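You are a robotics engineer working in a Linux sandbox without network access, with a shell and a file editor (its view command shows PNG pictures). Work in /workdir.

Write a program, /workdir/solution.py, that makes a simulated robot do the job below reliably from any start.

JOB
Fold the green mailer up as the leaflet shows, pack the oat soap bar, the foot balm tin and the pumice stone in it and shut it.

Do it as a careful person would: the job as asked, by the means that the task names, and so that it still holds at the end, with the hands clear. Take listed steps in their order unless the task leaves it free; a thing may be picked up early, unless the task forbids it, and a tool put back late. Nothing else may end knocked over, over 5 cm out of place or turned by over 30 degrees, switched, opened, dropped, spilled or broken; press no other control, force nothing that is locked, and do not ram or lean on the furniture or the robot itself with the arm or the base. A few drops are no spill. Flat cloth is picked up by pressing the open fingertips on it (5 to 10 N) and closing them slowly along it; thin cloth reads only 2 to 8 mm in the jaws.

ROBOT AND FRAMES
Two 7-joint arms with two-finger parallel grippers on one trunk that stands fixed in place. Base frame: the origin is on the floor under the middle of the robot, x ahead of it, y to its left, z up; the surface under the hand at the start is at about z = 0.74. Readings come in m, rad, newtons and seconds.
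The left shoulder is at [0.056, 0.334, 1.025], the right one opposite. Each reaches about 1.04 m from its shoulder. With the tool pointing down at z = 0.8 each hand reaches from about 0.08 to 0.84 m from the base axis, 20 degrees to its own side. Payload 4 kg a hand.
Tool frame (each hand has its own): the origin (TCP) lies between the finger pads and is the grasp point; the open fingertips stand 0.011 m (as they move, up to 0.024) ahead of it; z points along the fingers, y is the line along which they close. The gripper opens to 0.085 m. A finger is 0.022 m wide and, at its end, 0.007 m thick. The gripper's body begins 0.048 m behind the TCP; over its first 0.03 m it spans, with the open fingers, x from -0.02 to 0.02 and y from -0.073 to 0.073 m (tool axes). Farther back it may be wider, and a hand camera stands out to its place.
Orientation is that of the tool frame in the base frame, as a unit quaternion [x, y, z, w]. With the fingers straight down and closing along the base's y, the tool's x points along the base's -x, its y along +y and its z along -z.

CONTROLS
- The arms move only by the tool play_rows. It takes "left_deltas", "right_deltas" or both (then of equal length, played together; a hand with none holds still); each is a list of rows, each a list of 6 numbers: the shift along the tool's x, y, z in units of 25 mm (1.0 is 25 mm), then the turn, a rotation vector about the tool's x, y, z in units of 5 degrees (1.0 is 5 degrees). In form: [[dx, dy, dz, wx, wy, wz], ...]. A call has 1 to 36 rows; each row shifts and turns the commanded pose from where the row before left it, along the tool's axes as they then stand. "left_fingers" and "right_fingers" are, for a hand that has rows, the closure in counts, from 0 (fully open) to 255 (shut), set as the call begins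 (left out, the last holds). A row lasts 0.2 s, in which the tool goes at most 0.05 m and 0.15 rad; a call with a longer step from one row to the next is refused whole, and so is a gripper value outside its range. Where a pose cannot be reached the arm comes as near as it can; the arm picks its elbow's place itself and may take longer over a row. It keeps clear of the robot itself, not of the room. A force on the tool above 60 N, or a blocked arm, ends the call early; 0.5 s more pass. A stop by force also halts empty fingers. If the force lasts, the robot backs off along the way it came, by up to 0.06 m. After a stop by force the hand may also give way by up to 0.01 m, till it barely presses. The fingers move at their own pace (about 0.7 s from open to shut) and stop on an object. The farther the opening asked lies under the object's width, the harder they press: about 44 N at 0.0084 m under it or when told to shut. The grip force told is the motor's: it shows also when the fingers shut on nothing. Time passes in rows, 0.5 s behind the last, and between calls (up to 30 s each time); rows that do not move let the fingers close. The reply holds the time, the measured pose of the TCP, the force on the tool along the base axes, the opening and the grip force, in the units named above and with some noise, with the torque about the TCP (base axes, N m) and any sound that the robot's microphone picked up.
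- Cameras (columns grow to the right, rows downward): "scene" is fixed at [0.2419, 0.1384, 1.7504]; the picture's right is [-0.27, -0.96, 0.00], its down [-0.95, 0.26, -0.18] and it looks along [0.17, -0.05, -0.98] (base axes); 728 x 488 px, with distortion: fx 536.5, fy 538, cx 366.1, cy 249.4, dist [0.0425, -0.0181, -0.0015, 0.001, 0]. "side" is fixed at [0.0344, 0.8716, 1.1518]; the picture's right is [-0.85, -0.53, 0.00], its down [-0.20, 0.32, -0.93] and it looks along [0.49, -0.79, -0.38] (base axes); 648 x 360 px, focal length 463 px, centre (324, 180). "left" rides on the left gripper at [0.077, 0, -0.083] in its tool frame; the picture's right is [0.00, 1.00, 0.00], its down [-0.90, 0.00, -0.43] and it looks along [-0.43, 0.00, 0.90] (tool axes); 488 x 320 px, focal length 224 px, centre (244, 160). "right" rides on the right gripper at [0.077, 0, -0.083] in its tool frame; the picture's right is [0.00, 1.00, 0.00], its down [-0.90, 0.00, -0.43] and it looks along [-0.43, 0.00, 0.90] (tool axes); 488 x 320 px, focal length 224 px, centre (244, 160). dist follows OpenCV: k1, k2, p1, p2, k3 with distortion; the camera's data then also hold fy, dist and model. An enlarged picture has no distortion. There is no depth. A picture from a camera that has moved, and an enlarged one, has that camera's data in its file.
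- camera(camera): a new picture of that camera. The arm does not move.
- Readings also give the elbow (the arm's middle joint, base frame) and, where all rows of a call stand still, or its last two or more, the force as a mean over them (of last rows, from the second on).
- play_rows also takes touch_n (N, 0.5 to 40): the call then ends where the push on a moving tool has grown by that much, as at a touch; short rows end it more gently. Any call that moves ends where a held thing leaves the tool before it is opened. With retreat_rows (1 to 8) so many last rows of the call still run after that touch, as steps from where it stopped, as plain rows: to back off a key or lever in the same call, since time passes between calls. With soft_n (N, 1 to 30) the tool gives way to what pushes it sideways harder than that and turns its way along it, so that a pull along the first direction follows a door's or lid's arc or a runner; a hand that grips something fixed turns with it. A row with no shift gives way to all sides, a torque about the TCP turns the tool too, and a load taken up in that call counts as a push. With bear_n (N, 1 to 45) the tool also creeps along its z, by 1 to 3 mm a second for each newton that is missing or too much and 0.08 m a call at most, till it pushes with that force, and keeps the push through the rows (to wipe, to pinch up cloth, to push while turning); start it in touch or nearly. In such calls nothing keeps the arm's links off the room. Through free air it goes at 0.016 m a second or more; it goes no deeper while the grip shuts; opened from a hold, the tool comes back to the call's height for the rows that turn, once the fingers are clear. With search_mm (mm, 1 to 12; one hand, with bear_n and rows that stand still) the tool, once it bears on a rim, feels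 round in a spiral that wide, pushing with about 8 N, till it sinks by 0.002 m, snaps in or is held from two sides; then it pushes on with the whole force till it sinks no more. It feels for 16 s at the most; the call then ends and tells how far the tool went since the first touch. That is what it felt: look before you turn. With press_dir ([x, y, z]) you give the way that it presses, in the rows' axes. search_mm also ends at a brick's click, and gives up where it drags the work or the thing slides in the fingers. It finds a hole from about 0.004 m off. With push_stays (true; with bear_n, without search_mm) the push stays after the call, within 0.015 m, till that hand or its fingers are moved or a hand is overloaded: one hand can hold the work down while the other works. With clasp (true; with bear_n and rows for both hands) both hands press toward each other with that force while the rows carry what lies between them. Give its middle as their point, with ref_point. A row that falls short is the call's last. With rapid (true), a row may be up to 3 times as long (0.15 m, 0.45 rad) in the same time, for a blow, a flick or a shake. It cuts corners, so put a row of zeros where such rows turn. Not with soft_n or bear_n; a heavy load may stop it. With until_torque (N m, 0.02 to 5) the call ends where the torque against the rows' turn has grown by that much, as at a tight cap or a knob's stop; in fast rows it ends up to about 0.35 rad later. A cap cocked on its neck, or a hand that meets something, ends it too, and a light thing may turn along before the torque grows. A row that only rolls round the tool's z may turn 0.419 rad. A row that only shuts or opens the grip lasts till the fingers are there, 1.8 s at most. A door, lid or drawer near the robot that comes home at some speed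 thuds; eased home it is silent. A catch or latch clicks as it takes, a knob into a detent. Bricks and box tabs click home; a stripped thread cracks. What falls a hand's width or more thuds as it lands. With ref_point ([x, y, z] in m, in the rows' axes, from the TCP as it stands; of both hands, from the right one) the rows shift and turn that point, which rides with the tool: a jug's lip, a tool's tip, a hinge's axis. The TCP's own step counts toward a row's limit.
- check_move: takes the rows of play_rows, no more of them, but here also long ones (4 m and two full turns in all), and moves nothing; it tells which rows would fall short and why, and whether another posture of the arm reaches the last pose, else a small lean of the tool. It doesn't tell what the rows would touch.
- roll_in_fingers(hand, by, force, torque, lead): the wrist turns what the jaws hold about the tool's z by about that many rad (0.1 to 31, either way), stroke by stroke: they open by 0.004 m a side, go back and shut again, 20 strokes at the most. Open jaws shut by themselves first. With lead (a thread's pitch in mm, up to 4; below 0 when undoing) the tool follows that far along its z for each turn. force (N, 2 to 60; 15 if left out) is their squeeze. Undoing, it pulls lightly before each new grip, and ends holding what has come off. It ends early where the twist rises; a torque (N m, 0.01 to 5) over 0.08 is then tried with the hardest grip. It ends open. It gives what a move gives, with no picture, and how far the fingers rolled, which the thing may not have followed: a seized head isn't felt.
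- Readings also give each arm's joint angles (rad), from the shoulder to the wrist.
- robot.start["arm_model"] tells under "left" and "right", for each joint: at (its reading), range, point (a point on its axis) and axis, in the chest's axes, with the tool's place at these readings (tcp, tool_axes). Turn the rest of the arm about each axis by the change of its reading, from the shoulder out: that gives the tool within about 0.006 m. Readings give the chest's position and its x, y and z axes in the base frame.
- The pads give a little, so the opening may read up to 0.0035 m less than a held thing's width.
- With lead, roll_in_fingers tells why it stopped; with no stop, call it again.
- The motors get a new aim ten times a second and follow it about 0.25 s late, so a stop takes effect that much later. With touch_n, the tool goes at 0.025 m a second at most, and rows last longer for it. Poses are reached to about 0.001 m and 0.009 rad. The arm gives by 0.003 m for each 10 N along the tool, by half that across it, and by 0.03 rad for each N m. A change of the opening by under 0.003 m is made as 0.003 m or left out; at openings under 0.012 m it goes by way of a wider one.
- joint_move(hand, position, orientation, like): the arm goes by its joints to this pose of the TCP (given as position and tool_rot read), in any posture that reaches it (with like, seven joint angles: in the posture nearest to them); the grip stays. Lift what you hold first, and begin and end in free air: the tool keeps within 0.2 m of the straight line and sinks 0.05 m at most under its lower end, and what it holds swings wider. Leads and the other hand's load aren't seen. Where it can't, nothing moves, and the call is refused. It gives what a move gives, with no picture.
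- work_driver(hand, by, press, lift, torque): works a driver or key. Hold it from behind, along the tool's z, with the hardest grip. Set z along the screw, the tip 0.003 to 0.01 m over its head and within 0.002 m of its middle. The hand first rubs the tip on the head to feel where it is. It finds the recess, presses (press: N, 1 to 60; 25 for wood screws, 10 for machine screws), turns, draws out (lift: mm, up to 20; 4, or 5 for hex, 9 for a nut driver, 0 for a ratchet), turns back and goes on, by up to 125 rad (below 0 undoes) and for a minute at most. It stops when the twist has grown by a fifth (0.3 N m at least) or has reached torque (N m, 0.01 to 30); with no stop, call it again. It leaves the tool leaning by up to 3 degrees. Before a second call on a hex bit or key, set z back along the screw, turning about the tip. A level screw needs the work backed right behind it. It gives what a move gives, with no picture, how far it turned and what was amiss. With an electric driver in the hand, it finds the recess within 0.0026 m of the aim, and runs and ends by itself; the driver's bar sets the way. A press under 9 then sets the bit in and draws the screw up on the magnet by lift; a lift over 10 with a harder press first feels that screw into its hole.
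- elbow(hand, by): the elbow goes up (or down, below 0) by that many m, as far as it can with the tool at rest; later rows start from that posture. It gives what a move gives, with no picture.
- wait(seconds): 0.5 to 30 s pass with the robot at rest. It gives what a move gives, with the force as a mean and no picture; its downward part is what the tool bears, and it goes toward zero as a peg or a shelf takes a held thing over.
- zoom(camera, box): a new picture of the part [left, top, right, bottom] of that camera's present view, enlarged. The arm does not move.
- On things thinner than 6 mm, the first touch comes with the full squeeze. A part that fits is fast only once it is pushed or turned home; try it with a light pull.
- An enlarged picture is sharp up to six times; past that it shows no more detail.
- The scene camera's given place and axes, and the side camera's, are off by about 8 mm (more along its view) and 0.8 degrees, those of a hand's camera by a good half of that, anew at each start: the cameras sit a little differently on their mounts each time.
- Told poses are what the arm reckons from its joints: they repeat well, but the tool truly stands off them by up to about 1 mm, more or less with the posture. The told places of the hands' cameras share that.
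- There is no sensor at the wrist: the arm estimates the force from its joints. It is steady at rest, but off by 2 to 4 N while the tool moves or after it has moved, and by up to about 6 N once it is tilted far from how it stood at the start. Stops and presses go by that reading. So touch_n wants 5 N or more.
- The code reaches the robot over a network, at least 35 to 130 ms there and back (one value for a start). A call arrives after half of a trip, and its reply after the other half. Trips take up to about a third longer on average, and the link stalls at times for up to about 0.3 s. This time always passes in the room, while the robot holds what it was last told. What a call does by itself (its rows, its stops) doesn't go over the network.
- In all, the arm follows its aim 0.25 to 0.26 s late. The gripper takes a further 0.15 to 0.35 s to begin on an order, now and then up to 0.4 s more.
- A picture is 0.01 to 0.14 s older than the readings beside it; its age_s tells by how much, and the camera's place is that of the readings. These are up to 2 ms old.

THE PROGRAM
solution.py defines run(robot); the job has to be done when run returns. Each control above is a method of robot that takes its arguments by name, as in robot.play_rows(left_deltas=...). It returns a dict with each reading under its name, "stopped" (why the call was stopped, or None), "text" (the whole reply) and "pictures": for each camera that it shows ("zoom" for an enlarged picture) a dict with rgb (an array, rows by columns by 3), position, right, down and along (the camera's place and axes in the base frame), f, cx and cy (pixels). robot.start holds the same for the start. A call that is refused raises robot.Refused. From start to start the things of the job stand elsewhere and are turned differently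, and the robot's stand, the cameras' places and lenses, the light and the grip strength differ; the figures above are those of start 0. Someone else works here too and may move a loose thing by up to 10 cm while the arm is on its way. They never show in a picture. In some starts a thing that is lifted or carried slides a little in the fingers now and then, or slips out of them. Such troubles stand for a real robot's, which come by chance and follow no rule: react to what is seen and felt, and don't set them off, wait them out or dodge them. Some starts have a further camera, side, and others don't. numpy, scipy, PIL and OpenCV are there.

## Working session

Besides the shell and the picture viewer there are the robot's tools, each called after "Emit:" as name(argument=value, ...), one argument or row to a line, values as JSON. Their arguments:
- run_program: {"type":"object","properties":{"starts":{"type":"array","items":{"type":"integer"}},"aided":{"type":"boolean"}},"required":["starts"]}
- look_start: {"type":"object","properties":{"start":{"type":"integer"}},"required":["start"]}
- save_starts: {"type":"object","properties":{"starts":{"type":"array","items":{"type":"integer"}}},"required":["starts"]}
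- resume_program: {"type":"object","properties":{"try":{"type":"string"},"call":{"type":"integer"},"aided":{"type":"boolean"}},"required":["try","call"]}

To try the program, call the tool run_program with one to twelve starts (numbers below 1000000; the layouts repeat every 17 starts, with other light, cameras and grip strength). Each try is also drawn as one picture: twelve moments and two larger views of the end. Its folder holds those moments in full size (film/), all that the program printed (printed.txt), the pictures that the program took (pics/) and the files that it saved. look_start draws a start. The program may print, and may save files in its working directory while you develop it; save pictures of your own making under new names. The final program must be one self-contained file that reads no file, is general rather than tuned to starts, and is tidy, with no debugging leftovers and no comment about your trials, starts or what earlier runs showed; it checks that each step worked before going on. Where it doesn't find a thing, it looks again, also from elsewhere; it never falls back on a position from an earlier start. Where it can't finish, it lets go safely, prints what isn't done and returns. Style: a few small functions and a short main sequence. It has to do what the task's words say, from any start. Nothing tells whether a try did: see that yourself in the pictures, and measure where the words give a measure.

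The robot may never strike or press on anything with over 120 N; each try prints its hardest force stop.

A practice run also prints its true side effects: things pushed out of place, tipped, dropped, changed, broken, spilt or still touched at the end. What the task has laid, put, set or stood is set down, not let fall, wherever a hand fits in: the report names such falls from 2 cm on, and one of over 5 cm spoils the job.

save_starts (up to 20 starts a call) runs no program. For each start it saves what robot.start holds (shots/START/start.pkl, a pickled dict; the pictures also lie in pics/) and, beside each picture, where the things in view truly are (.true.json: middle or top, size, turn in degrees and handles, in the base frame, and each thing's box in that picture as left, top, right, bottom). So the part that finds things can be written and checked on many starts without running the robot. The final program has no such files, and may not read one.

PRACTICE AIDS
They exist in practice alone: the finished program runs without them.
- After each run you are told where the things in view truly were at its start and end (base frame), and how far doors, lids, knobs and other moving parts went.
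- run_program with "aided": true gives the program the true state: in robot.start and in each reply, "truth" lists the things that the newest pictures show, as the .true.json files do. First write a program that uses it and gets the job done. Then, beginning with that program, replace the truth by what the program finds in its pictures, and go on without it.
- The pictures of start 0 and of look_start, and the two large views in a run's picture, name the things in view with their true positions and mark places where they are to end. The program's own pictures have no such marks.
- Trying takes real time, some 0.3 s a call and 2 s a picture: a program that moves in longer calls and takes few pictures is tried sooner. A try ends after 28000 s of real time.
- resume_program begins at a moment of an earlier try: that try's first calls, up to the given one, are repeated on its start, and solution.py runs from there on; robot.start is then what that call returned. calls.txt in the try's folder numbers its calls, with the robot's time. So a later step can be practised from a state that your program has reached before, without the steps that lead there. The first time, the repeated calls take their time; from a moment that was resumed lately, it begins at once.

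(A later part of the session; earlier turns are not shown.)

```bash
cd /workdir && cat src/c_rig.py src/d_fold.py
```

```text
# ---------------------------------------------------------------- moving the hands

def pose(place, R, point=TIP):
    """The tool pose that puts a point of the tool at a place."""
    return np.array(place, float) - R @ point, R


def spin_and_lean(side, R):
    """A tool's turn about the vertical, within that wrist's own range, and its lean as a rotation vector."""
    axis = np.cross([0, 0, -1], R[:, 2])
    lean = axis / max(np.linalg.norm(axis), 1e-9) * np.arctan2(np.linalg.norm(axis), -R[2, 2])
    upright = Rotation.from_rotvec(-lean).as_matrix() @ R @ DOWN
    least = -60 if side == LEFT else -270
    return (np.degrees(np.arctan2(upright[1, 0], upright[0, 0])) - least) % 360 + least, lean


def fine_path(side, poses, step, turn):
    """The poses after the first, filled in so that none is more than a step and a turn from the one before."""
    path = []
    for (p0, R0), (p1, R1) in zip(poses, poses[1:]):
        (spin0, lean0), (spin1, lean1) = spin_and_lean(side, R0), spin_and_lean(side, R1)
        angle = np.hypot(spin1 - spin0, np.degrees(np.linalg.norm(lean1 - lean0)))
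        count = max(1, int(np.ceil(max(np.linalg.norm(p1 - p0) / step, angle / turn) - 1e-3)))
        while True:
            shares = np.arange(count + 1) / count
            turns = [Rotation.from_rotvec(lean0 + t * (lean1 - lean0)).as_matrix() @ aim(spin0 + t * (spin1 - spin0))
                     for t in shares]
            if max(Rotation.from_matrix(a.T @ b).magnitude() for a, b in zip(turns, turns[1:])) < 0.145:
                break
            count += 1
        path += [(p0 + t * (p1 - p0), R) for t, R in zip(shares[1:], turns[1:])]
    return path


def rows(poses):
    return [np.r_[R0.T @ (p1 - p0) / 25, Rotation.from_matrix(R0.T @ R1).as_rotvec(degrees=True) / 5].tolist()
            for (p0, R0), (p1, R1) in zip(poses, poses[1:])]


class Rig:
    """The two hands, moved by poses in the box frame, and what is known about the mailer."""

    def __init__(self, robot):
        self.robot, self.reply = robot, robot.start
        self.goal = {side: measured(self.reply, side) for side in HAND}
        self.state = defaultdict(float)
        self.springy = set()
        self.table, self.clicks = None, 0

    def call(self, control, **arguments):
        """Uses one of the robot's controls and counts the clicks that are heard meanwhile."""
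        reply = getattr(self.robot, control)(**arguments)
        self.clicks += ''.join(re.findall('heard:.*', reply['text'])).count('click')
        return reply

    def local(self, p, R):
        origin, B = box_frame(self.state)
        return B.T @ (p - origin), B.T @ R

    def world(self, p, R):
        origin, B = box_frame(self.state)
        return origin + B @ p, B @ R

    def shifted(self, side, x, y, z):
        p, R = self.local(*self.goal[side])
        return p + (x, y, z), R

    def gap(self, side):
        return 1000 * self.reply[HAND[side] + '_finger_gap']

    def posture(self, side, target):
        """Goes to a pose with the elbow out and the wrist in the middle of its range."""
        p, R = self.world(*target)
        spin = np.radians(spin_and_lean(side, R)[0])
        like = [-0.7, 1.2, -1.5, 2.1, 1.25, 1.35, 1.77 - spin] if side == LEFT else [0.5, 1.2, -1.2, 1.3, 1.1, 1.35, 1.57 + spin]
        self.reply = self.call('joint_move', hand=HAND[side], position=(p / 1000).tolist(), like=[float(q) for q in like],
                               orientation=Rotation.from_matrix(R).as_quat().tolist())
        if self.reply['stopped']:
            self.goal[side] = measured(self.reply, side)
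            raise Failed(self.reply['stopped'])
        self.goal[side] = p, R

    def set_elbow(self, side, swivel=76):
        """Swings an elbow that has drifted back to so many degrees outward from straight up."""
        shoulder, (p, R) = np.array([56, -334 * side, 1025]), measured(self.reply, side)
        outward = side * np.cross(p - 310 * R[:, 2] - shoulder, (0, 0, 1))
        upward = side * np.cross(outward, p - 310 * R[:, 2] - shoulder)
        outward, upward = outward / np.linalg.norm(outward), upward / np.linalg.norm(upward)
        out, up = np.array([outward, upward]) @ (1000 * np.array(self.reply[HAND[side] + '_elbow']) - shoulder)
        if out > 0 and abs(np.degrees(np.arctan2(out, up)) - swivel) > 8:
            self.reply = self.call('elbow', hand=HAND[side], by=(np.hypot(out, up) * cos(swivel) - up) * upward[2] / 1000)

    def move(self, ways, gaps=None, step=44, turn=8, still=0, **options):
        """Plays the hands' ways together. The openings are set as the move begins."""
        gaps = gaps or {}
        ways = {side: [self.world(*p) for p in ways.get(side, [])] or [self.goal[side]] for side in {*ways, *gaps}}
        paths = {side: fine_path(side, [self.goal[side]] + way, step, turn) for side, way in ways.items()}
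        count = max(map(len, paths.values())) + still
        paths = {side: path + path[-1:] * (count - len(path)) for side, path in paths.items()}
        fingers = {HAND[side] + '_fingers': round(255 * (1 - gap / 85)) for side, gap in gaps.items()}
        return self.play(paths, fingers, options)

    def play(self, paths, fingers, options, hitches=0):
        """Returns False if the move ended at a touch that was asked for."""
        deltas = {HAND[side] + '_deltas': rows([self.goal[side]] + path[:36]) for side, path in paths.items()}
        self.reply = self.call('play_rows', **deltas, **fingers, **options)
        stopped = self.reply['stopped'] or ''
        if stopped or 'out of reach' in self.reply['text']:
            self.goal.update({side: measured(self.reply, side) for side in HAND if side in paths or HAND[side] in stopped})
            if 'touch_n' in options and 'as was asked' in self.reply['text']:
                return False
            short = max(np.linalg.norm(path[-1][0] - self.goal[side][0]) for side, path in paths.items())
            if not stopped and short < 2 + 3 * hitches:
                return True
            if hitches > 1 or stopped and 'left the tool' not in self.reply['text']:
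                raise Failed(stopped or 'a pose is out of reach')
            row = re.search(r'stopped in row (\d+)', self.reply['text'])
            rest = {side: path[int(row[1]) - 1 if row else min(len(path), 36) - 1:] for side, path in paths.items()}
            paths = {side: fine_path(side, [self.goal[side]] + path, 45, 8.3) for side, path in rest.items()}
            count = max(map(len, paths.values()))
            return self.play({side: p[:1] * (count - len(p)) + p for side, p in paths.items()}, {}, options, hitches + 1)
        self.goal.update({side: path[:36][-1] for side, path in paths.items()})
        rest = {side: path[36:] for side, path in paths.items() if len(path) > 36}
        return self.play(rest, {}, options, hitches) if rest else True

    def go(self, side, way=(), gap=None, **options):
        return self.move({side: way}, None if gap is None else {side: gap}, **options)

    def views(self, sides=HAND):
        pictures = {side: self.call('camera', camera=HAND[side])['pictures'][HAND[side]] for side in sides}
        return [View(side, picture, self.reply, self.state) for side, picture in pictures.items()]

    def settle(self, angles):
        """Notes creases that are held at known angles from now on."""
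        self.state.update(angles)
        self.springy -= set(angles)

    def look(self, expected=None):
        """Finds the mailer's place and its free creases' angles anew; expected gives those that were just moved."""
        expected, views = expected or {}, self.views()
        self.springy |= set(expected)
        spread = {'x': 10, 'y': 10, 'yaw': 4, **{name: 15 if name in expected else 5 for name in self.springy}}
        guesses = [defaultdict(float, {**self.state, **angles}) for angles in ([expected, {}] if expected else [{}])]
        state, share = min((fit(views, guess, spread) for guess in guesses), key=lambda found: clash(views, found[0]))
        if share < 0.6:
            state, share = min((fit(views, guess, spread) for guess in likely_places(views, guesses[0])),
                               key=lambda found: clash(views, found[0]))
        if share < 0.4:
            raise Failed('the mailer is not seen as it should be')
        self.state = state

    def arrive(self, ways, gaps=None, swivel=76):
        """Moves, looks, and follows the mailer if it is not where it was thought to be."""
        self.move(ways, gaps)
        for side in ways:
            self.set_elbow(side, swivel)
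        self.look()
        for _ in range(3):
            if all(np.linalg.norm(self.world(*way[-1])[0] - self.goal[side][0]) < 10 for side, way in ways.items()):
                break
            self.move({side: way[-1:] for side, way in ways.items()})
            self.look()

    def let_go(self):
        """Frees whatever the hands hold and draws them back and up."""
        self.move({}, {side: min(self.gap(side) + 14, 85) for side in HAND}, still=2)
        ways = {}
        for side in HAND:
            p, R = self.local(*self.goal[side])
            ways[side] = [(p - 60 * R[:, 2], R), (p - 60 * R[:, 2] + (0, 0, max(0, 160 - p[2])), R)]
        self.move(ways, step=20)


# ---------------------------------------------------------------- finding the blank and laying it square

def above(rig, x, y, z, spin):
    """A hand that points straight down, given in the base frame."""
    return rig.local(np.array([x, y, z], float), aim(spin))


def survey(rig):
    """Finds the blank, the tray and the leaflet, and calibrates both hand cameras on the blank."""
    rig.posture(LEFT, above(rig, 430, 330, 1060, 0))
    rig.posture(RIGHT, above(rig, 430, -130, 1060, 0))
    cameras = {(side, i): 5 if i < 3 else 0.5 for side in HAND for i in range(6)}
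    for shift in 0, 60, -40:
        views = []
        for spin, left, right in (0, 330, -130), (90, 190, -90):
            rig.move({LEFT: [above(rig, 440 + shift, left, 1045, spin)], RIGHT: [above(rig, 440 + shift, right, 1045, -spin)]},
                     {LEFT: 85, RIGHT: 85})
            views += rig.views()
        rig.state.update(find_blank(views[2:], rig.state))
        x, y, _ = rig.world(np.array([0, 40, 0]), DOWN)[0].clip((380, 100, 0), (480, 230, 0))
        for spin, ahead in (90, 0), (-20, 30):
            rig.move({side: [above(rig, x + ahead, y - 130 * side, 930, -spin * side)] for side in HAND})
            views += rig.views()
        state, share = fit(views, rig.state, {'x': 30, 'y': 30, 'yaw': 8, **cameras}, (24, 24, 12, 12, 6, 6, 4, 4, 3, 3))
        table = Table(views[:4], state)
        if share > 0.9 and table.tray is not None:
            rig.state, rig.table = state, table
            return
    raise Failed('the flat blank or the tray is not found')


def footprint(angles):
    """Box-frame points along those edges of the mailer that lie near the table."""
    corners = np.vstack([points for points, _ in slabs(defaultdict(float, {**angles, 'x': 0, 'y': 0, 'yaw': 0}))])
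    rim = (corners[RIM_FROM] + RIM_SHARE * (corners[RIM_TO] - corners[RIM_FROM]))[::2]
    return rim[rim[:, 2] < TABLE + 30, :2]


def work_places(table):
    """Where to raise the lid and where to fold the rest, with room for the fingers at the edges."""
    x, y = np.meshgrid(np.arange(table.edge + 60, max(410, table.edge + 61), 5), np.arange(215, 400, 5))
    later = np.maximum(table.edge + 145, 445 + 0.4 * (y - 215))
    room = np.minimum(table.room(np.vstack([footprint({}), [(-50, 303), (0, 303)]]), x, y, -90),
                      table.room(np.vstack([footprint({'back': 45}), [(255, -20), (255, 20)]]), later, y, -90))
    best = (2 * y - x + 50 * (5 - room).clip(0)).argmin()
    return (x.flat[best], y.flat[best]), (later.flat[best], y.flat[best])


def next_place(table, state, goal):
    """The next x, y and yaw on the blank's way to the goal, clear of the tray and the leaflet."""
    outline, steps = footprint(state), np.arange(-150, 151, 10)
    turn = np.clip(-90 - state['yaw'], -26, 26)
    x, y = np.meshgrid(goal[0] + steps, goal[1] + steps)
    cost = np.hypot(x - goal[0], y - goal[1]) + 5 * (table.edge + 25 + 125 * abs(cos(state['yaw'] + turn)) - x).clip(0)
    room = table.room(outline, state['x'], state['y'], state['yaw'])
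    for t in 0.25, 0.5, 0.75, 1:
        there = table.room(outline, state['x'] + t * (x - state['x']), state['y'] + t * (y - state['y']), state['yaw'] + t * turn)
        cost += 10 * (min(room + 15 * t, 10 + abs(turn) / 3) - there).clip(0)
    return x.flat[cost.argmin()], y.flat[cost.argmin()], state['yaw'] + turn


def slide(rig, goal):
    """Both hands press on the side walls and slide and turn the blank until its lid points away from the robot."""
    def pressing(side, z, x=None, y=None, yaw=None):
        origin, B = box_frame(rig.state if x is None else {'x': x, 'y': y, 'yaw': yaw})
        R = aim(-30) if side == RIGHT else aim(30)
        lean = rot('z', -90) @ (rot('x', 12) @ rot('y', 18) if side == RIGHT else rot('y', -8)) @ rot('z', 90)
        return rig.local(*pose(origin + B @ (125 * side, 0, z), lean @ R))

    for _ in range(12):
        rig.arrive({side: [rig.shifted(side, 0, 0, 20), pressing(side, 80)] for side in HAND}, {LEFT: 0, RIGHT: 0})
        start = np.array([rig.state[k] for k in ('x', 'y', 'yaw')])
        if np.linalg.norm(start[:2] - goal) < 8 and abs(start[2] + 90) < 3:
            return
        end = np.array(next_place(rig.table, rig.state, goal))
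        way = (end - start) * (1, 1, 1.35)
        count = int(max(abs(way[2]) / 4, np.linalg.norm(way[:2]) / 12)) + 1
        rig.move({side: [pressing(side, 12)] for side in HAND})
        rig.move({side: [pressing(side, -4, *start + way * i / count) for i in range(count + 1)] for side in HAND}, step=12)
        rig.state.update(zip(('x', 'y', 'yaw'), end))
    raise Failed('the blank does not come square')


def square_up(rig):
    slide(rig, work_places(rig.table)[0])


# ---------------------------------------------------------------- folding the box

class Crease:
    """Poses of a hand that lifts the panels beyond one crease of the floor with its outer finger."""

    def __init__(self, turn, offset, length, along, gap, side=0):
        self.turn, self.offset, self.length, self.along, self.gap = rot('z', turn), offset, length, along, gap
        self.flip, self.rolls = side or 1, -side or 1

    def at(self, u, z, lean, roll=0, yaw=0, point=None):
        """u outward from the crease and z up, the wrist leaning outward; by default for the outer pad's corner."""
        point = np.array(point or (9 * self.rolls, -self.gap / 2, reach(self.gap))) * (self.flip, self.flip, 1)
        R = rot('z', yaw * self.rolls) @ aim(0 if self.flip > 0 else 180, lean, roll * self.rolls)
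        return pose(self.turn @ (self.along, -self.offset - u, z), self.turn @ R, point)

    def under(self, angle, inset=12, lean=42, roll=15, yaw=0):
        """The pad's corner so far under the free edge of the panels, raised to that angle."""
        radius = self.length - inset
        return self.at(radius * cos(angle), radius * sin(angle) - 1, lean, roll, yaw)

    def beside(self, z):
        return self.at(self.length + 14, z, 42, 15)

    def prop(self):
        return self.at(self.length - 17, 9, 42, 15)


def corner_on(R, normal):
    """The point of the shut fingertips that meets a face with this outward normal."""
    x, y, _ = np.clip(-4 * R.T @ normal, -1, 1)
    return TIP + (11 * x, 7 * y, 0)


def holding(side, x, y, front, out):
    """The way of a hand that comes from its own side to hold the floor down, and its pose as it presses."""
    R = aim(90 - 150 * side, front, side * out)
    return [pose((x, y, 12), R, TIP + (0, 0, 60)), pose((x, y, 12), R)], pose((x, y, out / 7 - 7), R)


def raise_back(rig):
    """A pad lifts the lid's far edge by friction, rolls its corner under it and swings it well past upright."""
    crease, R = Crease(180, 54, 214.5, 25, 50), aim(0, 33, 20)
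    beside = lambda z: crease.at(224.5, z, 4, 0, -5)
    for side in HAND:
        rig.posture(side, pose((150 * side, 0, 200), aim(90 - 90 * side)))
    for inset in 4, 6, 8, 5:
        rig.arrive({LEFT: [beside(70)], RIGHT: [rig.shifted(RIGHT, 0, 0, 15), pose((20, -42, 60), R)]}, {LEFT: 50}, 55)
        rig.move({LEFT: [beside(10)], RIGHT: [pose((20, -42, 12), R)]})
        rig.move({LEFT: [beside(-1.5)], RIGHT: [pose((20, -42, -3), R)]}, step=5)
        rig.look(dict.fromkeys(rig.springy, 0))
        scoop = [crease.under(a, inset, 4, roll, -5) for a, roll in ((0, 0), (0, 0), (2, 0), (4, 10), (7, 24))]
        rig.go(LEFT, scoop + [crease.under(11, 3, 14, 24, 2), crease.under(16, 2, 21, 24, 2)], step=6, turn=5)
        up = [crease.under(a, 3.4 - a / 11, 18 + a / 5, 24, 2) for a in range(24, 55, 6)]
        up += [crease.under(*k) for k in ((60, 0, 30, 22, 2), (66, 7, 30, 15), (72, 15, 28, 8), (78, 21, 24, 0))]
        over = [crease.under(a, 23, 25 - 0.3 * (a - 68), 0) for a in (*range(84, 133, 8), *range(124, 63, -6))]
        rig.go(LEFT, up + over + [crease.under(64, -30, 25, 0)], step=27)
        rig.go(LEFT, [pose((-30, 150, 275), aim(180))])
        rig.look({'back': 55, 'lid': 6, 'tuck': 2})
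        if rig.state['back'] > 40:
            return rig.settle({'lid': 0.85 * rig.state['lid'], 'tuck': 1})
    raise Failed('the back wall does not rise')


def raise_front(rig):
    """The left hand tips the blank back by its lid, so that the right can get a finger under the front wall."""
    def tipping(angle, R=aim(90, 12, -10)):
        back, lid = rot('x', rig.state['back'] - angle), rot('x', rig.state['back'] + rig.state['lid'] - angle)
        return pose((-20, 54.1, 1.5) + back @ (0, 58, 0) + lid @ (0, 82, 1.5), R, corner_on(R, lid[:, 2]))

    crease = Crease(0, 54, 58, 28, 66)
    way, press = holding(LEFT, -5, 15, 10, 35)
    for _ in range(3):
        slide(rig, work_places(rig.table)[1])
        rig.arrive({LEFT: [pose((-60, 40, 150), aim(100, 10, -10)), tipping(-14)], RIGHT: [crease.beside(70)]}, {RIGHT: 66})
        rig.move({LEFT: [tipping(-3)], RIGHT: [crease.beside(9)]})
        rig.go(LEFT, [tipping(4), tipping(11)], step=6)
        rig.go(RIGHT, [crease.prop()], step=12)
        rig.go(LEFT, [tipping(4), tipping(-3)], step=6)
        rig.go(LEFT, [tipping(-14), pose((-50, 20, 110), aim(170, 10, -15)), way[0], pose((-5, 15, 20), press[1])])
        rig.go(LEFT, [press], step=5)
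        swing = [crease.under(a) for a in (30, 42, 55, 68, *range(80, 131, 10), *range(120, 49, -10))]
        rig.go(RIGHT, swing + [crease.under(45, -25)], step=12)
        rig.look({'front': 60})
        if rig.state['front'] > 45:
            return
        rig.move({LEFT: way[::-1], RIGHT: [rig.shifted(RIGHT, 30, 0, 40)]})
    raise Failed('the front wall does not rise')


def fold_ears(rig, side, leave):
    """One hand holds the floor while the other sweeps the two ears of its side inwards."""
    def tip(end, x, y, z, out, front=0):
        return pose((side * x, end * y, z), aim(90 - 90 * side, front * (end > 0), side * out))

    way, press = holding(LEFT, -65, 5, 15, 28) if side == RIGHT else holding(RIGHT, 48, -8, 2, 22)
    rig.move({side: leave[side] + [tip(-1, 150, 102, 40, 38)], -side: leave[-side] + way}, {LEFT: 0, RIGHT: 0})
    rig.set_elbow(-side)
    rig.go(-side, [press], step=6)
    rig.look()
    for end, ear in (-1, 'front ear'), (1, 'back ear'):
        rig.set_elbow(side)
        at, back = (lambda *k: tip(end, *k)), end > 0
        rig.go(side, [at(160, -20, 80, 30), at(170, 70, 45, 38), at(150, 102, 30, 38)] * back + [at(116, 100, 16, 38)])
        rig.go(side, [at(116, 80, 16, 36), at(114, 60, 18, 32, 8), at(108, 42, 22, 20 + 8 * back, 22), at(92, 30, 24, 10, 24),
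                      at(74, 31, 23, 0, 22), at(57, 43 + 4 * back, 22 - 3 * back, 0, 12)], step=10)
        rig.go(side, [at(74, 31, 26, 0, 18), at(92, 24, 30, 10, 20), at(110, 5, 40, 15, 15), at(130, 0, 70, 25, 10)], step=12)
        rig.look({(ear, side): 78})
        if rig.state[ear, side] < 50:
            raise Failed(f'the {HAND[side]} {ear} is not folded in')


def fold_right_ears(rig):
    fold_ears(rig, RIGHT, {RIGHT: [rig.shifted(RIGHT, 30, -10, 10)], LEFT: [rig.shifted(LEFT, 0, 0, 15)]})


def fold_left_ears(rig):
    fold_ears(rig, LEFT, {LEFT: [rig.shifted(LEFT, -30, -10, 50), pose((-160, -40, 90), aim(200, 10, -35))],
                          RIGHT: [pose((110, -5, 110), aim(-30, 10, 22))]})


def at_right_ears(x, back, gap):
    return pose((x, 11, 14), aim(90, 35), (0, 0, reach(gap) + back))


def stand_walls(rig):
    """The left hand draws the front and back walls upright by their ears; the right pinches its ears together."""
    def jaws(x, y, z, front, gap):
        return pose((x, y, z), aim(180, front, -14), (0, 0, reach(gap)))

    aside = [rig.shifted(RIGHT, 15, -5, 75), pose((125, -45, 110), aim(20, 20, 20)), pose((120, -70, 110), aim(90, 30, 10))]
    rig.arrive({LEFT: [jaws(-105, 12, 110, -7, 85), jaws(-92, 12, 80, -7, 85)], RIGHT: aside}, {LEFT: 85, RIGHT: 0})
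    rig.go(LEFT, [jaws(-92, 12, 63.5, -7, 85), jaws(-91, -5, 62, -7, 85), jaws(-91, -5, 57, 0, 85)], step=6, turn=4)
    for x, y, z, front, gap in (-90, 0, 54, 4, 62), (-89, 6, 50, 9, 44), (-88, 6, 45, 13, 26), (-87, 7, 39.5, 15, 14):
        rig.go(LEFT, [jaws(x, y, z, front, gap)], gap, still=1)
    rig.look({'front': 89, 'back': 88, **{(ear, s): 86 for ear in ('front ear', 'back ear') for s in HAND}})
    for _ in range(5):
        if rig.state['back'] > 88.5:  # drawn past upright, it would be in the way of the side wall
            rig.go(LEFT, [rig.shifted(LEFT, 0, 0, 1.2)], still=1)
            rig.look()
    if min(rig.state['front'], rig.state['back']) < 78:
        raise Failed('the front and back walls do not stand upright')
    rig.go(RIGHT, [at_right_ears(88, 75, 28), at_right_ears(88, 50, 28)], 28)
    rig.go(RIGHT, [at_right_ears(88, 0, 28)], step=12)
    rig.go(RIGHT, [at_right_ears(85, 0, 3)], 0, still=3)


def lift_side(rig, side, leave):
    """The hand that holds the box tips it, so that the other can get under the side wall and bend it up."""
    crease, tip = Crease(90 * side, 88.3, 120.2, 0, 66, side), rot('y', -7 * side)
    for attempt in range(3):
        rig.arrive({side: leave * (attempt == 0) + [crease.beside(70)]}, {side: 66}, 85 - 10 * side)
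        p, R = level = rig.local(*rig.goal[-side])
        pivot = np.array([-90 * side, 0, 0])
        rig.move({side: [crease.beside(9)], -side: [(pivot + tip @ (p - pivot), tip @ R)]}, step=20, turn=2.5)
        rig.go(side, [crease.prop()], step=12)
        rig.go(-side, [level], turn=2.5)
        swing = [crease.under(a, 14) for a in (*range(14, 65, 10), *range(54, 23, -10))]
        rig.go(side, swing + [crease.under(20, -25), crease.under(30, -50)], step=20)
        rig.look({('outer', side): 28, ('top', side): 2, ('inner', side): 2})
        if rig.state['outer', side] + rig.state['top', side] / 2 > 15:
            return
    raise Failed(f'the {HAND[side]} wall does not rise')


def astride(side, u, z, gap, lean=0):
    """The inner pad's tip so far outward from a side wall's crease and so high."""
    return Crease(90 * side, 88.3, 120.2, -5 * side, 0, side).at(u, z, lean, 15, point=(0, gap / 2, reach(gap)))


def roll_side(rig, side):
    """Pushes the side wall upright, rolls its inner half over the ears and pinches the two together."""
    rig.go(side, [astride(side, 150, 60, 0, 48), astride(side, 135, 22, 0, 48)], 0)
    upright = [astride(side, 93 * cos(a), 93 * sin(a), 0, 48 - (a - 20) / 3.5) for a in (20, 32, 44, 56, 66)]
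    rig.go(side, [astride(side, 104, 20, 0, 48)] + upright, step=15)
    rig.go(side, [astride(side, 12, 99, 54, 30)], 54, still=1)
    over = (-11, 104, 27), (-37, 91, 20), (-50, 67, 10), (-51, 48, 4), (-48, 33, 0)
    rig.go(side, [astride(side, u, z, 54, lean) for u, z, lean in over], step=10)
    pinch(rig, side)


def pinch(rig, side):
    clicks = rig.clicks + 2
    for u, z, gap in (-37.5, 23, 41), (-24.5, 15, 27), (-14.5, 13, 17), (-8.5, 13, 11), (-7.5, 13, 8):
        rig.go(side, [astride(side, u, z, gap)], gap, still=1)
    seat(rig, side, clicks, (8, 7, 6))
    if rig.gap(side) > 11.5:
        raise Failed(f'the {HAND[side]} inner wall does not close')
    rig.settle({('outer', side): 90, ('top', side): 81, ('inner', side): 99, ('front ear', side): 90, ('back ear', side): 90})


def seat(rig, side, clicks, gaps):
    """The jaws slide down a double wall to draw its tabs into their slots, until so many clicks have been heard."""
    for gap in gaps:
        if rig.clicks >= clicks:
            return
        rig.go(side, gap=15, still=2)
        rig.go(side, [astride(side, -8, 24, 9)])
        rig.go(side, gap=gap, still=3)
        rig.go(side, [astride(side, -8, 7, 9)], step=4, still=1)
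        rig.go(side, [rig.shifted(side, 0, 0, measured(rig.reply, side)[0][2] - rig.goal[side][0][2] - 1)], still=1)


def roll_left_wall(rig):
    lift_side(rig, LEFT, [rig.shifted(LEFT, -12, -12, 50)])
    roll_side(rig, LEFT)


def roll_right_wall(rig):
    """A wall that has not clicked yet gets further tries once the ears are let go and both walls stand."""
    rig.go(RIGHT, gap=24, still=2)
    rig.go(RIGHT, [at_right_ears(87, 0, 24), at_right_ears(88, 75, 24)], step=25)
    lift_side(rig, RIGHT, [pose((150, -40, 90), aim(60, 20, 15))])
    roll_side(rig, RIGHT)
    for side in LEFT, RIGHT, LEFT:
        seat(rig, side, 4, (8, 7, 5))
    rig.settle({'front': 89, 'back': 90})


def finish_box(rig):
    """Both hands slide the box to where the right one can pack it, then press the wall tops flat."""
    grips = {side: rig.shifted(side, 0, 0, 4) for side in HAND}
    rig.move({side: [grips[side]] for side in HAND}, step=4)
    rig.state.update(y=max(210, rig.state['y'] - 110), yaw=-90)
    rig.move({side: [grips[side]] for side in HAND}, step=12, turn=2)
    rig.move({}, {LEFT: 22, RIGHT: 22}, still=2)
    rig.move({side: [rig.shifted(side, 0, -20, 75)] for side in HAND})
    rig.look()
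    for force in 27, 38:
        for side in RIGHT, LEFT:
            press_top(rig, side, force)
        if rig.clicks >= 4:
            return
    raise Failed('the four tabs of the side walls do not click')


def over_wall(side, z):
    return pose((84 * side, 0, z), aim(90, 15))


def press_top(rig, side, force):
    rig.go(side, [over_wall(side, 80), over_wall(side, 66)], 0)
    for z in 54, 51, 48, 45, 42:
        rig.go(side, [over_wall(side, z)], step=3, still=2)
        if rig.reply[HAND[side] + '_force'][2] > force:
            break
    rig.go(side, [over_wall(side, 100)])
    rig.settle({('top', side): 88, ('inner', side): 92})
```

```bash
cd /workdir && cat src/e_pack.py; python3 dev/mk.py dev; wc solution.py
```

```text
# ---------------------------------------------------------------- packing

def at_lid(side, x, height, depth, point, tilt=20, yaw=0, angle=0):
    """A hand that comes from its side: a point of it at x, so high up the lid and so deep in front of it."""
    lid = rot('x', angle)
    R = lid @ rot('z', side * yaw) @ aim(90 - 90 * side, 0, side * (90 - tilt))
    return pose((0, 54.1, 59.4) + lid @ (side * x, -depth, height), R, point)


def hold_lid(rig):
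    """The left hand takes the box by its lid and bends that upright, while the right one holds the box down."""
    lean = rig.state['lid']
    grip = lambda x, angle: at_lid(LEFT, x, 67, 0, TIP, angle=angle)
    for _ in range(3):
        rig.arrive({LEFT: [pose((-170, -20, 110), aim(120, 15, -20)), grip(150, lean)]}, {LEFT: 50})
        rig.move({LEFT: [grip(61, lean)], RIGHT: [over_wall(RIGHT, 68)]})
        rig.move({RIGHT: [over_wall(RIGHT, 61)]}, {LEFT: 0}, step=4, still=3)
        if rig.gap(LEFT) > 1.2:
            rig.go(LEFT, [grip(61, angle) for angle in (0, -0.8 * lean, -1.6 * lean, -1.6 * lean, -0.8 * lean, 0)])
            return rig.settle({'lid': 0})
        rig.move({LEFT: [grip(150, lean)], RIGHT: [over_wall(RIGHT, 100)]})
    raise Failed('the lid is not in the fingers')


def in_box_frame(rig, place):
    return rig.local(np.r_[place[:2], TABLE], DOWN)[0][:2]


def floor_under(rig, place):
    """How high over the table a thing lies there, on the tray or beside it."""
    return 4 * (rig.table.to_tray[tuple(cells(place))] == 0)


def holds(rig, thing):
    return -3.5 < rig.gap(RIGHT) - thing.width < 1.4 and rig.reply['right_gripper_force'] > 5


def lower(rig, way):
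    """Lowers the right hand gently; False if it meets something on the way."""
    return rig.go(RIGHT, way, step=15, touch_n=10) or rig.go(RIGHT, way[-1:], step=15, touch_n=10)


def drag(rig, start, end):
    """The shut fingertips press on a thing that lies where it cannot be gripped and slide it along."""
    R = aim(90, np.clip(10 + start[1] / 2, 5, 25), 12)
    at = lambda z: pose((*start, z), R, corner_on(R, (0, 0, 1)))
    rig.go(RIGHT, [at(100)], 0, still=1)
    if not rig.go(RIGHT, [at(14)], step=15, touch_n=8):
        rig.go(RIGHT, [rig.shifted(RIGHT, 0, 0, -3), rig.shifted(RIGHT, *np.subtract(end, start), -3)], step=6, still=1)
    rig.go(RIGHT, [rig.shifted(RIGHT, 0, 0, 70)], step=20)


def sight(rig, thing, around, radius=150, floor=4):
    return find_thing(thing, rig.views([RIGHT]), rig.state, around, radius, floor, rig.table.edge)


def locate(rig, thing, last):
    """Looks for a thing where it was last seen, then from other places and farther afield."""
    last, box = last[:2], np.array([rig.state['x'], rig.state['y']])
    for around, z, spin in ((last, 930, -90), (last, 980, -20), (last, 940, -150), ((last + box) / 2, 1000, -90),
                            (box - (40, 0), 1000, 0), (last, 1050, -60)):
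        x, y = (around + rot('z', spin)[:2, 0] * 25).clip((280, -400), (700, 220))
        rig.go(RIGHT, [rig.shifted(RIGHT, 0, 0, 20), above(rig, x, y, z, spin)], 85)
        rig.set_elbow(RIGHT)
        found = sight(rig, thing, around, 240)
        if found is not None:
            return found
    raise Failed(f'the {thing.name} is not found')


def roomy_place(rig, thing, place):
    """A place nearby where a thing and the fingers beside it are well clear of the tray's rim and the other things."""
    others = [(other, sight(rig, other, place)) for other in THINGS if other is not thing]
    outlines = [cv2.boxPoints((at[:2], (other.patch[0], other.width), at[2])) for other, at in others if at is not None]
    room = np.minimum(rig.table.to_rim, distance_to(outlines + [points for points, _ in slabs(rig.state)]))
    spots = [(u * thing.patch[0] / 2, v * thing.width / 2) for u in (-1, 0, 1) for v in (-1, 0, 1)]
    spots += [(u, v * (thing.width / 2 + out)) for u in (-11, 11) for v in (-1, 1) for out in (9, 18)]
    shifts = np.array([(far * cos(a), far * sin(a)) for far in (10, 20, 30, 40) for a in range(0, 360, 15)])
    index = cells(place[:2] + shifts[:, None] + spots @ rot('z', place[2])[:2, :2].T)
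    clear = np.sqrt(room[index[..., 0], index[..., 1]].clip(0, 12))
    return place[:2] + shifts[np.argmax(clear.min(1) + clear.mean(1) - np.linalg.norm(shifts, axis=1) / 60)]


def make_room(rig, thing, last, blocked):
    """Slides a bar out of the lane beside the box, or a thing away from what blocked the fingers. Returns its place."""
    place = locate(rig, thing, last) if blocked else last
    at = in_box_frame(rig, place)
    if thing.side and 88 < at[0] < 155 and abs(at[1]) < 85:
        drag(rig, at, (118, -98))
    elif blocked and apart(place, last) < 6:
        drag(rig, at, in_box_frame(rig, roomy_place(rig, thing, place)))
    else:
        return place
    return locate(rig, thing, place)


def pick(rig, thing, last):
    """Grips a thing across its width and lifts it; returns the place it is taken from.
    The thing may be moved at any time, so it is looked at again from just above and from between the fingers."""
    def grip(up):
        R = rot('z', (place[2] + 160) % 180 - 250) @ aim(90, 14) if thing.side else aim(-90)
        z = TABLE + floor_under(rig, place) + thing.height - thing.grip + up
        return rig.local(*pose((*place[:2], z), R, (0, 0, reach(thing.width))))

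    place, blocked = locate(rig, thing, last), False
    for _ in range(8):
        before = place = make_room(rig, thing, place, blocked)
        rig.go(RIGHT, [grip(85), grip(42)], 85)
        seen = sight(rig, thing, place, floor=floor_under(rig, place))
        place, blocked = locate(rig, thing, before) if seen is None else seen, False
        if apart(place, before) > 15:
            continue
        rig.go(RIGHT, [grip(85)] * (seen is None) + [grip(40)], thing.width + 18, still=2)
        blocked = not lower(rig, [grip(0)])
        seen = sight(rig, thing, place, floor=floor_under(rig, place))
        if not blocked and (seen is None or apart(seen, place) < 9):
            rig.go(RIGHT, gap=thing.width - 5, still=4)
            blocked = rig.gap(RIGHT) > thing.width + 1.4
        if holds(rig, thing):
            rig.go(RIGHT, [grip(35)], step=20)
            if holds(rig, thing):
                return place[:2]
        rig.go(RIGHT, gap=thing.width + 18, still=2)
        rig.go(RIGHT, [grip(60)])
    raise Failed(f'the {thing.name} cannot be picked up')


def over_floor(thing, up, dx=0, dy=0, turn=0):
    """The pose that holds a thing so far from where it is set down: as near to its wall as the fingers allow."""
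    x, y, R = (thing.side * (44 - thing.width / 2), 3, aim(90 + turn, 14 - abs(turn) / 7)) if thing.side else (0, -14, aim(0))
    return pose((x + dx, y + dy, 3 + thing.height - thing.grip + up), R, (0, 0, reach(thing.width)))


def carry(rig, thing):
    aside = 170 - 22 * thing.side
    rig.go(RIGHT, [over_floor(thing, 40, aside + 25, -15), over_floor(thing, 80, aside - 15, -10)])
    if holds(rig, thing):
        rig.go(RIGHT, [over_floor(thing, 80, 0, -5 * abs(thing.side))])


def take_up(rig, thing, place):
    """Slides a thing that has fallen into the box to where the fingers fit beside it, and grips it again."""
    turn = np.clip((place[2] + 97) % 180 - 97, -92, 78) * abs(thing.side)
    crosswise = np.clip((abs(turn) - 55) / 35, 0, 1)
    gap = thing.width + (14 - 5 * crosswise if thing.side else 5)
    at = lambda up, dy=0: over_floor(thing, up + min(abs(turn) / 8, 4), -8 * thing.side, dy - 13 * crosswise, turn)
    p, R = at(0)
    room = p + R[:, 2] * reach(thing.width)
    if apart(place, room) > 2.5:
        drag(rig, place[:2], room[:2])
    rig.go(RIGHT, [at(80, -5)], gap, still=1)
    lower(rig, [at(50), at(1)])
    rig.go(RIGHT, gap=thing.width - 5, still=4)
    if holds(rig, thing):
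        rig.go(RIGHT, [at(62), over_floor(thing, 62)], step=15)
    else:
        rig.go(RIGHT, gap=gap, still=2)


def set_down(rig, thing):
    """Lowers a thing to the floor and pushes it, if it is a bar, to just short of its wall. False if it was lost."""
    lower(rig, [over_floor(thing, 45), over_floor(thing, 0.5)])
    held = holds(rig, thing)
    rig.go(RIGHT, gap=thing.width + 4, still=3)
    rig.go(RIGHT, [rig.shifted(RIGHT, 0, -4, 30 if thing.side else 80)], step=15)
    if held and thing.side:
        pusher = lambda x, z: pose((thing.side * x, 3, z), aim(90, 14))
        rig.go(RIGHT, [pusher(29 - thing.width, 34)], 0, still=2)
        rig.go(RIGHT, [pusher(29 - thing.width, 10), pusher(14.5 - thing.side / 2, 10)], step=12, still=2)
        rig.go(RIGHT, [pusher(8, 10), pusher(8, 60)], step=20)
    return held


def look_in(rig):
    rig.go(RIGHT, [rig.shifted(RIGHT, 0, -5, max(0, TABLE + 120 - rig.goal[RIGHT][0][2]))])
    rig.go(RIGHT, [pose((-30, 10, 125), aim(90, 0, 18))], 0)
    return contents(rig.views([RIGHT])[0], rig.state)


def stow(rig, thing, before):
    """Brings a thing to its place in the box, also after it has slipped. Takes and returns the box's contents."""
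    last, place = rig.table.tray, None
    for attempt in range(7):
        if place is None:
            rig.go(RIGHT, [pose((180, -20, 150), aim(90, 0, 18))])
            last = (pick(rig, thing, last) + (rig.state['x'], rig.state['y'] - 120)) / 2
            carry(rig, thing)
        else:
            take_up(rig, thing, place)
        placed = holds(rig, thing) and set_down(rig, thing)
        after = look_in(rig)
        place = newcomer(before, after)
        if place is not None and (attempt > 3 or placed and abs(place[0] - 50 * thing.side) < 9):
            return after
    raise Failed(f'the {thing.name} does not get into the box')


def pack(rig):
    """The two bars go to the side walls, leaving room for the lid's wings; the tin goes between them."""
    inside = look_in(rig)
    for thing in THINGS:
        inside = stow(rig, thing, inside)


# ---------------------------------------------------------------- shutting the lid

WEDGE = {RIGHT: (65, 16), LEFT: (57, 14)}
SLANT = aim(90, 18, 30)


def at_wing(side, x, depth, gap, height=84, angle=0):
    """The front finger's pad at x and so deep in front of the lid, the other finger behind the lid."""
    return at_lid(side, x, height, depth, (11, -side * gap / 2, reach(gap)), 12, 6, angle)


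def wedge(side, angle=0):
    """The jaws hold the lid and its folded wing between them."""
    x, gap = WEDGE[side]
    return at_wing(side, x, gap - 1.8, gap, angle=angle)


def at_tuck(rig, side, x):
    """A hand that comes from its side, the tuck flap's plane between its fingers and their tips at x."""
    lid, flap = rot('x', rig.state['lid']), rot('x', rig.state['lid'] + rig.state['tuck'] - 6)
    return pose((side * x, 54.1, 59.4) + 104.8 * lid[:, 2] + (18 + x / 5) * flap[:, 2], flap @ aim(90 - 90 * side, 0, 78 * side))


def on_tuck(lid, angle, radius, off=0, R=SLANT, x=-55):
    """The shut fingertips on the tuck flap's outside, so far from its crease, for those angles of lid and flap."""
    along, normal = rot('x', lid + angle)[:, 2], rot('x', lid + angle)[:, 1]
    crease = np.array([x, 54.1, 59.4]) + 104.8 * rot('x', lid)[:, 2]
    return pose(crease + radius * along + (1.5 + off) * normal, R, corner_on(R, normal))


def on_lid(angle, off=0):
    lid = rot('x', angle)
    return pose((-10, 54.1, 59.4) + lid @ (0, 1.5 + off, 92), SLANT, corner_on(SLANT, (0, 0, 1)))


def bend_tuck(rig):
    R = aim(0, 10, 15)
    flap = lambda angle, off=0: on_tuck(0, angle, 38, off, R, 0)
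    rig.go(RIGHT, [rig.shifted(RIGHT, 0, -10, 90), pose((0, 30, 250), R), pose((0, 80, 245), R), flap(0, 20)], 0)
    rig.go(RIGHT, [flap(angle) for angle in range(0, 121, 15)], step=12)
    rig.go(RIGHT, [flap(90), flap(65), flap(58, 10), pose((60, 0, 240), R)], step=20)
    rig.go(RIGHT, [pose((170, 30, 200), aim(0, 0, 50))])
    rig.set_elbow(RIGHT, 70)
    rig.look({'lid': 0, 'tuck': 58})
    if rig.state['tuck'] < 35:
        raise Failed('the tuck flap is not bent')


def hold_tuck(rig, side):
    for _ in range(3):
        rig.go(side, [at_tuck(rig, side, 100), at_tuck(rig, side, 15)], step=25)
        rig.go(side, gap=0, still=4)
        if rig.gap(side) > 1.2:
            return
        rig.go(side, [at_tuck(rig, side, 130)])
        rig.arrive({side: [at_tuck(rig, side, 130)]}, {side: 32}, 96 + 20 * side)
    raise Failed('the tuck flap is not in the fingers')


def fold_wing(rig, side):
    """One finger sweeps a wing round its crease, and the jaws squeeze it against the lid."""
    for radius in 33, 38, 38:
        rig.go(side, [at_wing(side, 150, -24, 36)], 36)
        rig.set_elbow(side, 96 + 20 * side)
        rig.go(side, [at_wing(side, 112, -18, 36, 78)])
        sweep = [at_wing(side, 78.7 + radius * cos(a), radius * sin(a) - 8, 36, 78) for a in (0, 20, 40, 60, 80)]
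        rig.go(side, sweep + [at_wing(side, 76, 26, 36, 80), at_wing(side, WEDGE[side][0], 21, 36)], step=9)
        rig.go(side, [wedge(side)], WEDGE[side][1], still=3)
        rig.go(side, [at_wing(side, 72, 20, 26)], 26, still=1)
        rig.go(side, [at_wing(side, 120, 20, 26)], step=15)
        rig.go(side, [at_tuck(rig, side, 120)], 32)
        rig.look({('wing', side): 65})
        if rig.state['wing', side] > 20:
            return rig.settle({('wing', side): 65})
        rig.go(side, [at_wing(side, 150, 20, 26)])
    raise Failed(f'the {HAND[side]} wing is not folded')


def fold_wings(rig):
    """Each wing is folded while the other hand holds the tuck flap; then both hands wedge their wing to the lid."""
    rig.go(LEFT, gap=32, still=2)
    rig.go(LEFT, [at_lid(LEFT, 150, 65, 0, TIP), at_tuck(rig, LEFT, 120)])
    rig.look()
    for side in RIGHT, LEFT:
        hold_tuck(rig, -side)
        fold_wing(rig, side)
        rig.go(-side, gap=26, still=2)
        rig.go(-side, [at_tuck(rig, -side, 130)])
    rig.move({side: [at_wing(side, 120, 19, 26)] for side in HAND}, {LEFT: 26})
    for side in HAND:
        rig.set_elbow(side, 96 + 20 * side)
    rig.look()
    rig.move({side: [at_wing(side, 95, 19, 26)] for side in HAND})
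    rig.move({side: [at_wing(side, WEDGE[side][0] + 3, 19, 26)] for side in HAND}, step=8)
    rig.move({side: [wedge(side)] for side in HAND}, {side: WEDGE[side][1] for side in HAND}, still=3)


def tuck_in(rig):
    """The lid is lowered until the wings are inside the walls, then on with the flap pushed behind the front wall."""
    rig.move({side: [wedge(side, angle) for angle in range(5, 51, 5)] for side in HAND})
    rig.go(RIGHT, [at_wing(RIGHT, 68, 17, 24, angle=50)], 24, still=1)
    rig.go(RIGHT, [at_wing(RIGHT, x, 17, 24, angle=50) for x in (84, 100, 140)], step=14)
    rig.go(RIGHT, [pose((135, -55, 170), SLANT)], 0)
    angles = 54, 58, 62, 65, 68
    for push in 124, 130, 136:
        rig.go(RIGHT, [pose((40, -50, 195), SLANT)])
        rig.set_elbow(RIGHT, 70)
        rig.state.update({'lid': 46, 'tuck': 50, ('wing', RIGHT): 88})
        rig.look()
        rig.go(RIGHT, [on_tuck(50, 45, 38, 25)])
        rig.go(RIGHT, [on_tuck(50, *k) for k in ((55, 38), (70, 37), (85, 35), (100, 32), (push, 28))], step=10)
        rig.move({LEFT: [wedge(LEFT, a) for a in angles], RIGHT: [on_tuck(a, push, 26) for a in angles]})
        held_up = measured(rig.reply, LEFT)[0][2] - rig.goal[LEFT][0][2]
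        rig.go(RIGHT, [on_tuck(68, 105, 26, 12), on_tuck(68, 105, -20, 12), pose((30, -40, 150), SLANT)], step=15)
        rig.state['lid'] = 65
        rig.look({'tuck': 104})
        if held_up < 3 and rig.state['tuck'] > 82:
            return
        rig.go(LEFT, [wedge(LEFT, a) for a in (62, 56, 50)])
    raise Failed('the tuck flap does not go in')


def shut_lid(rig):
    """The right hand takes the lid over from the left one and presses it home."""
    rig.go(RIGHT, [on_lid(68, 15), on_lid(68)], step=15)
    rig.go(LEFT, [at_wing(LEFT, 60, 13, 24, angle=68)], 24, still=1)
    rig.go(LEFT, [at_wing(LEFT, x, 13, 24, angle=68) for x in (84, 100, 140)], step=14)
    rig.settle({('wing', LEFT): 89, ('wing', RIGHT): 89})
    for last in 93, 95, 97:
        rig.go(RIGHT, [on_lid(angle) for angle in (72, 76, 80, 84, 88, last)], step=8, still=1, touch_n=18)
        rig.go(RIGHT, [on_lid(90, 20)], step=10)
        rig.move({LEFT: [at_wing(LEFT, 200, 13, 24, angle=68)], RIGHT: [pose((30, -60, 150), aim(90, 10, 10))]})
        rig.state.update(lid=75, tuck=98)
        rig.look({'lid': 90, 'tuck': 90})
        if rig.state['lid'] > 85 and rig.state['tuck'] > 80:
            return
    raise Failed('the lid does not stay shut with its flap inside')


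STEPS = (survey, square_up, raise_back, raise_front, fold_right_ears, fold_left_ears, stand_walls, roll_left_wall,
         roll_right_wall, finish_box, hold_lid, pack, bend_tuck, fold_wings, tuck_in, shut_lid)


def run(robot):
    rig, undone = Rig(robot), list(STEPS)
    try:
        while undone:
            undone[0](rig)
            undone.pop(0)
        print('The mailer is folded, packed and shut.')
    except (Failed, robot.Refused) as problem:
        print(f'Stopped: {problem}. Not done:', ', '.join(step.__name__.replace('_', ' ') for step in undone))
    try:
        rig.let_go()
    except (Failed, robot.Refused) as problem:
        print(f'The hands are not clear: {problem}')
 1407  9675 72559 solution.py
```

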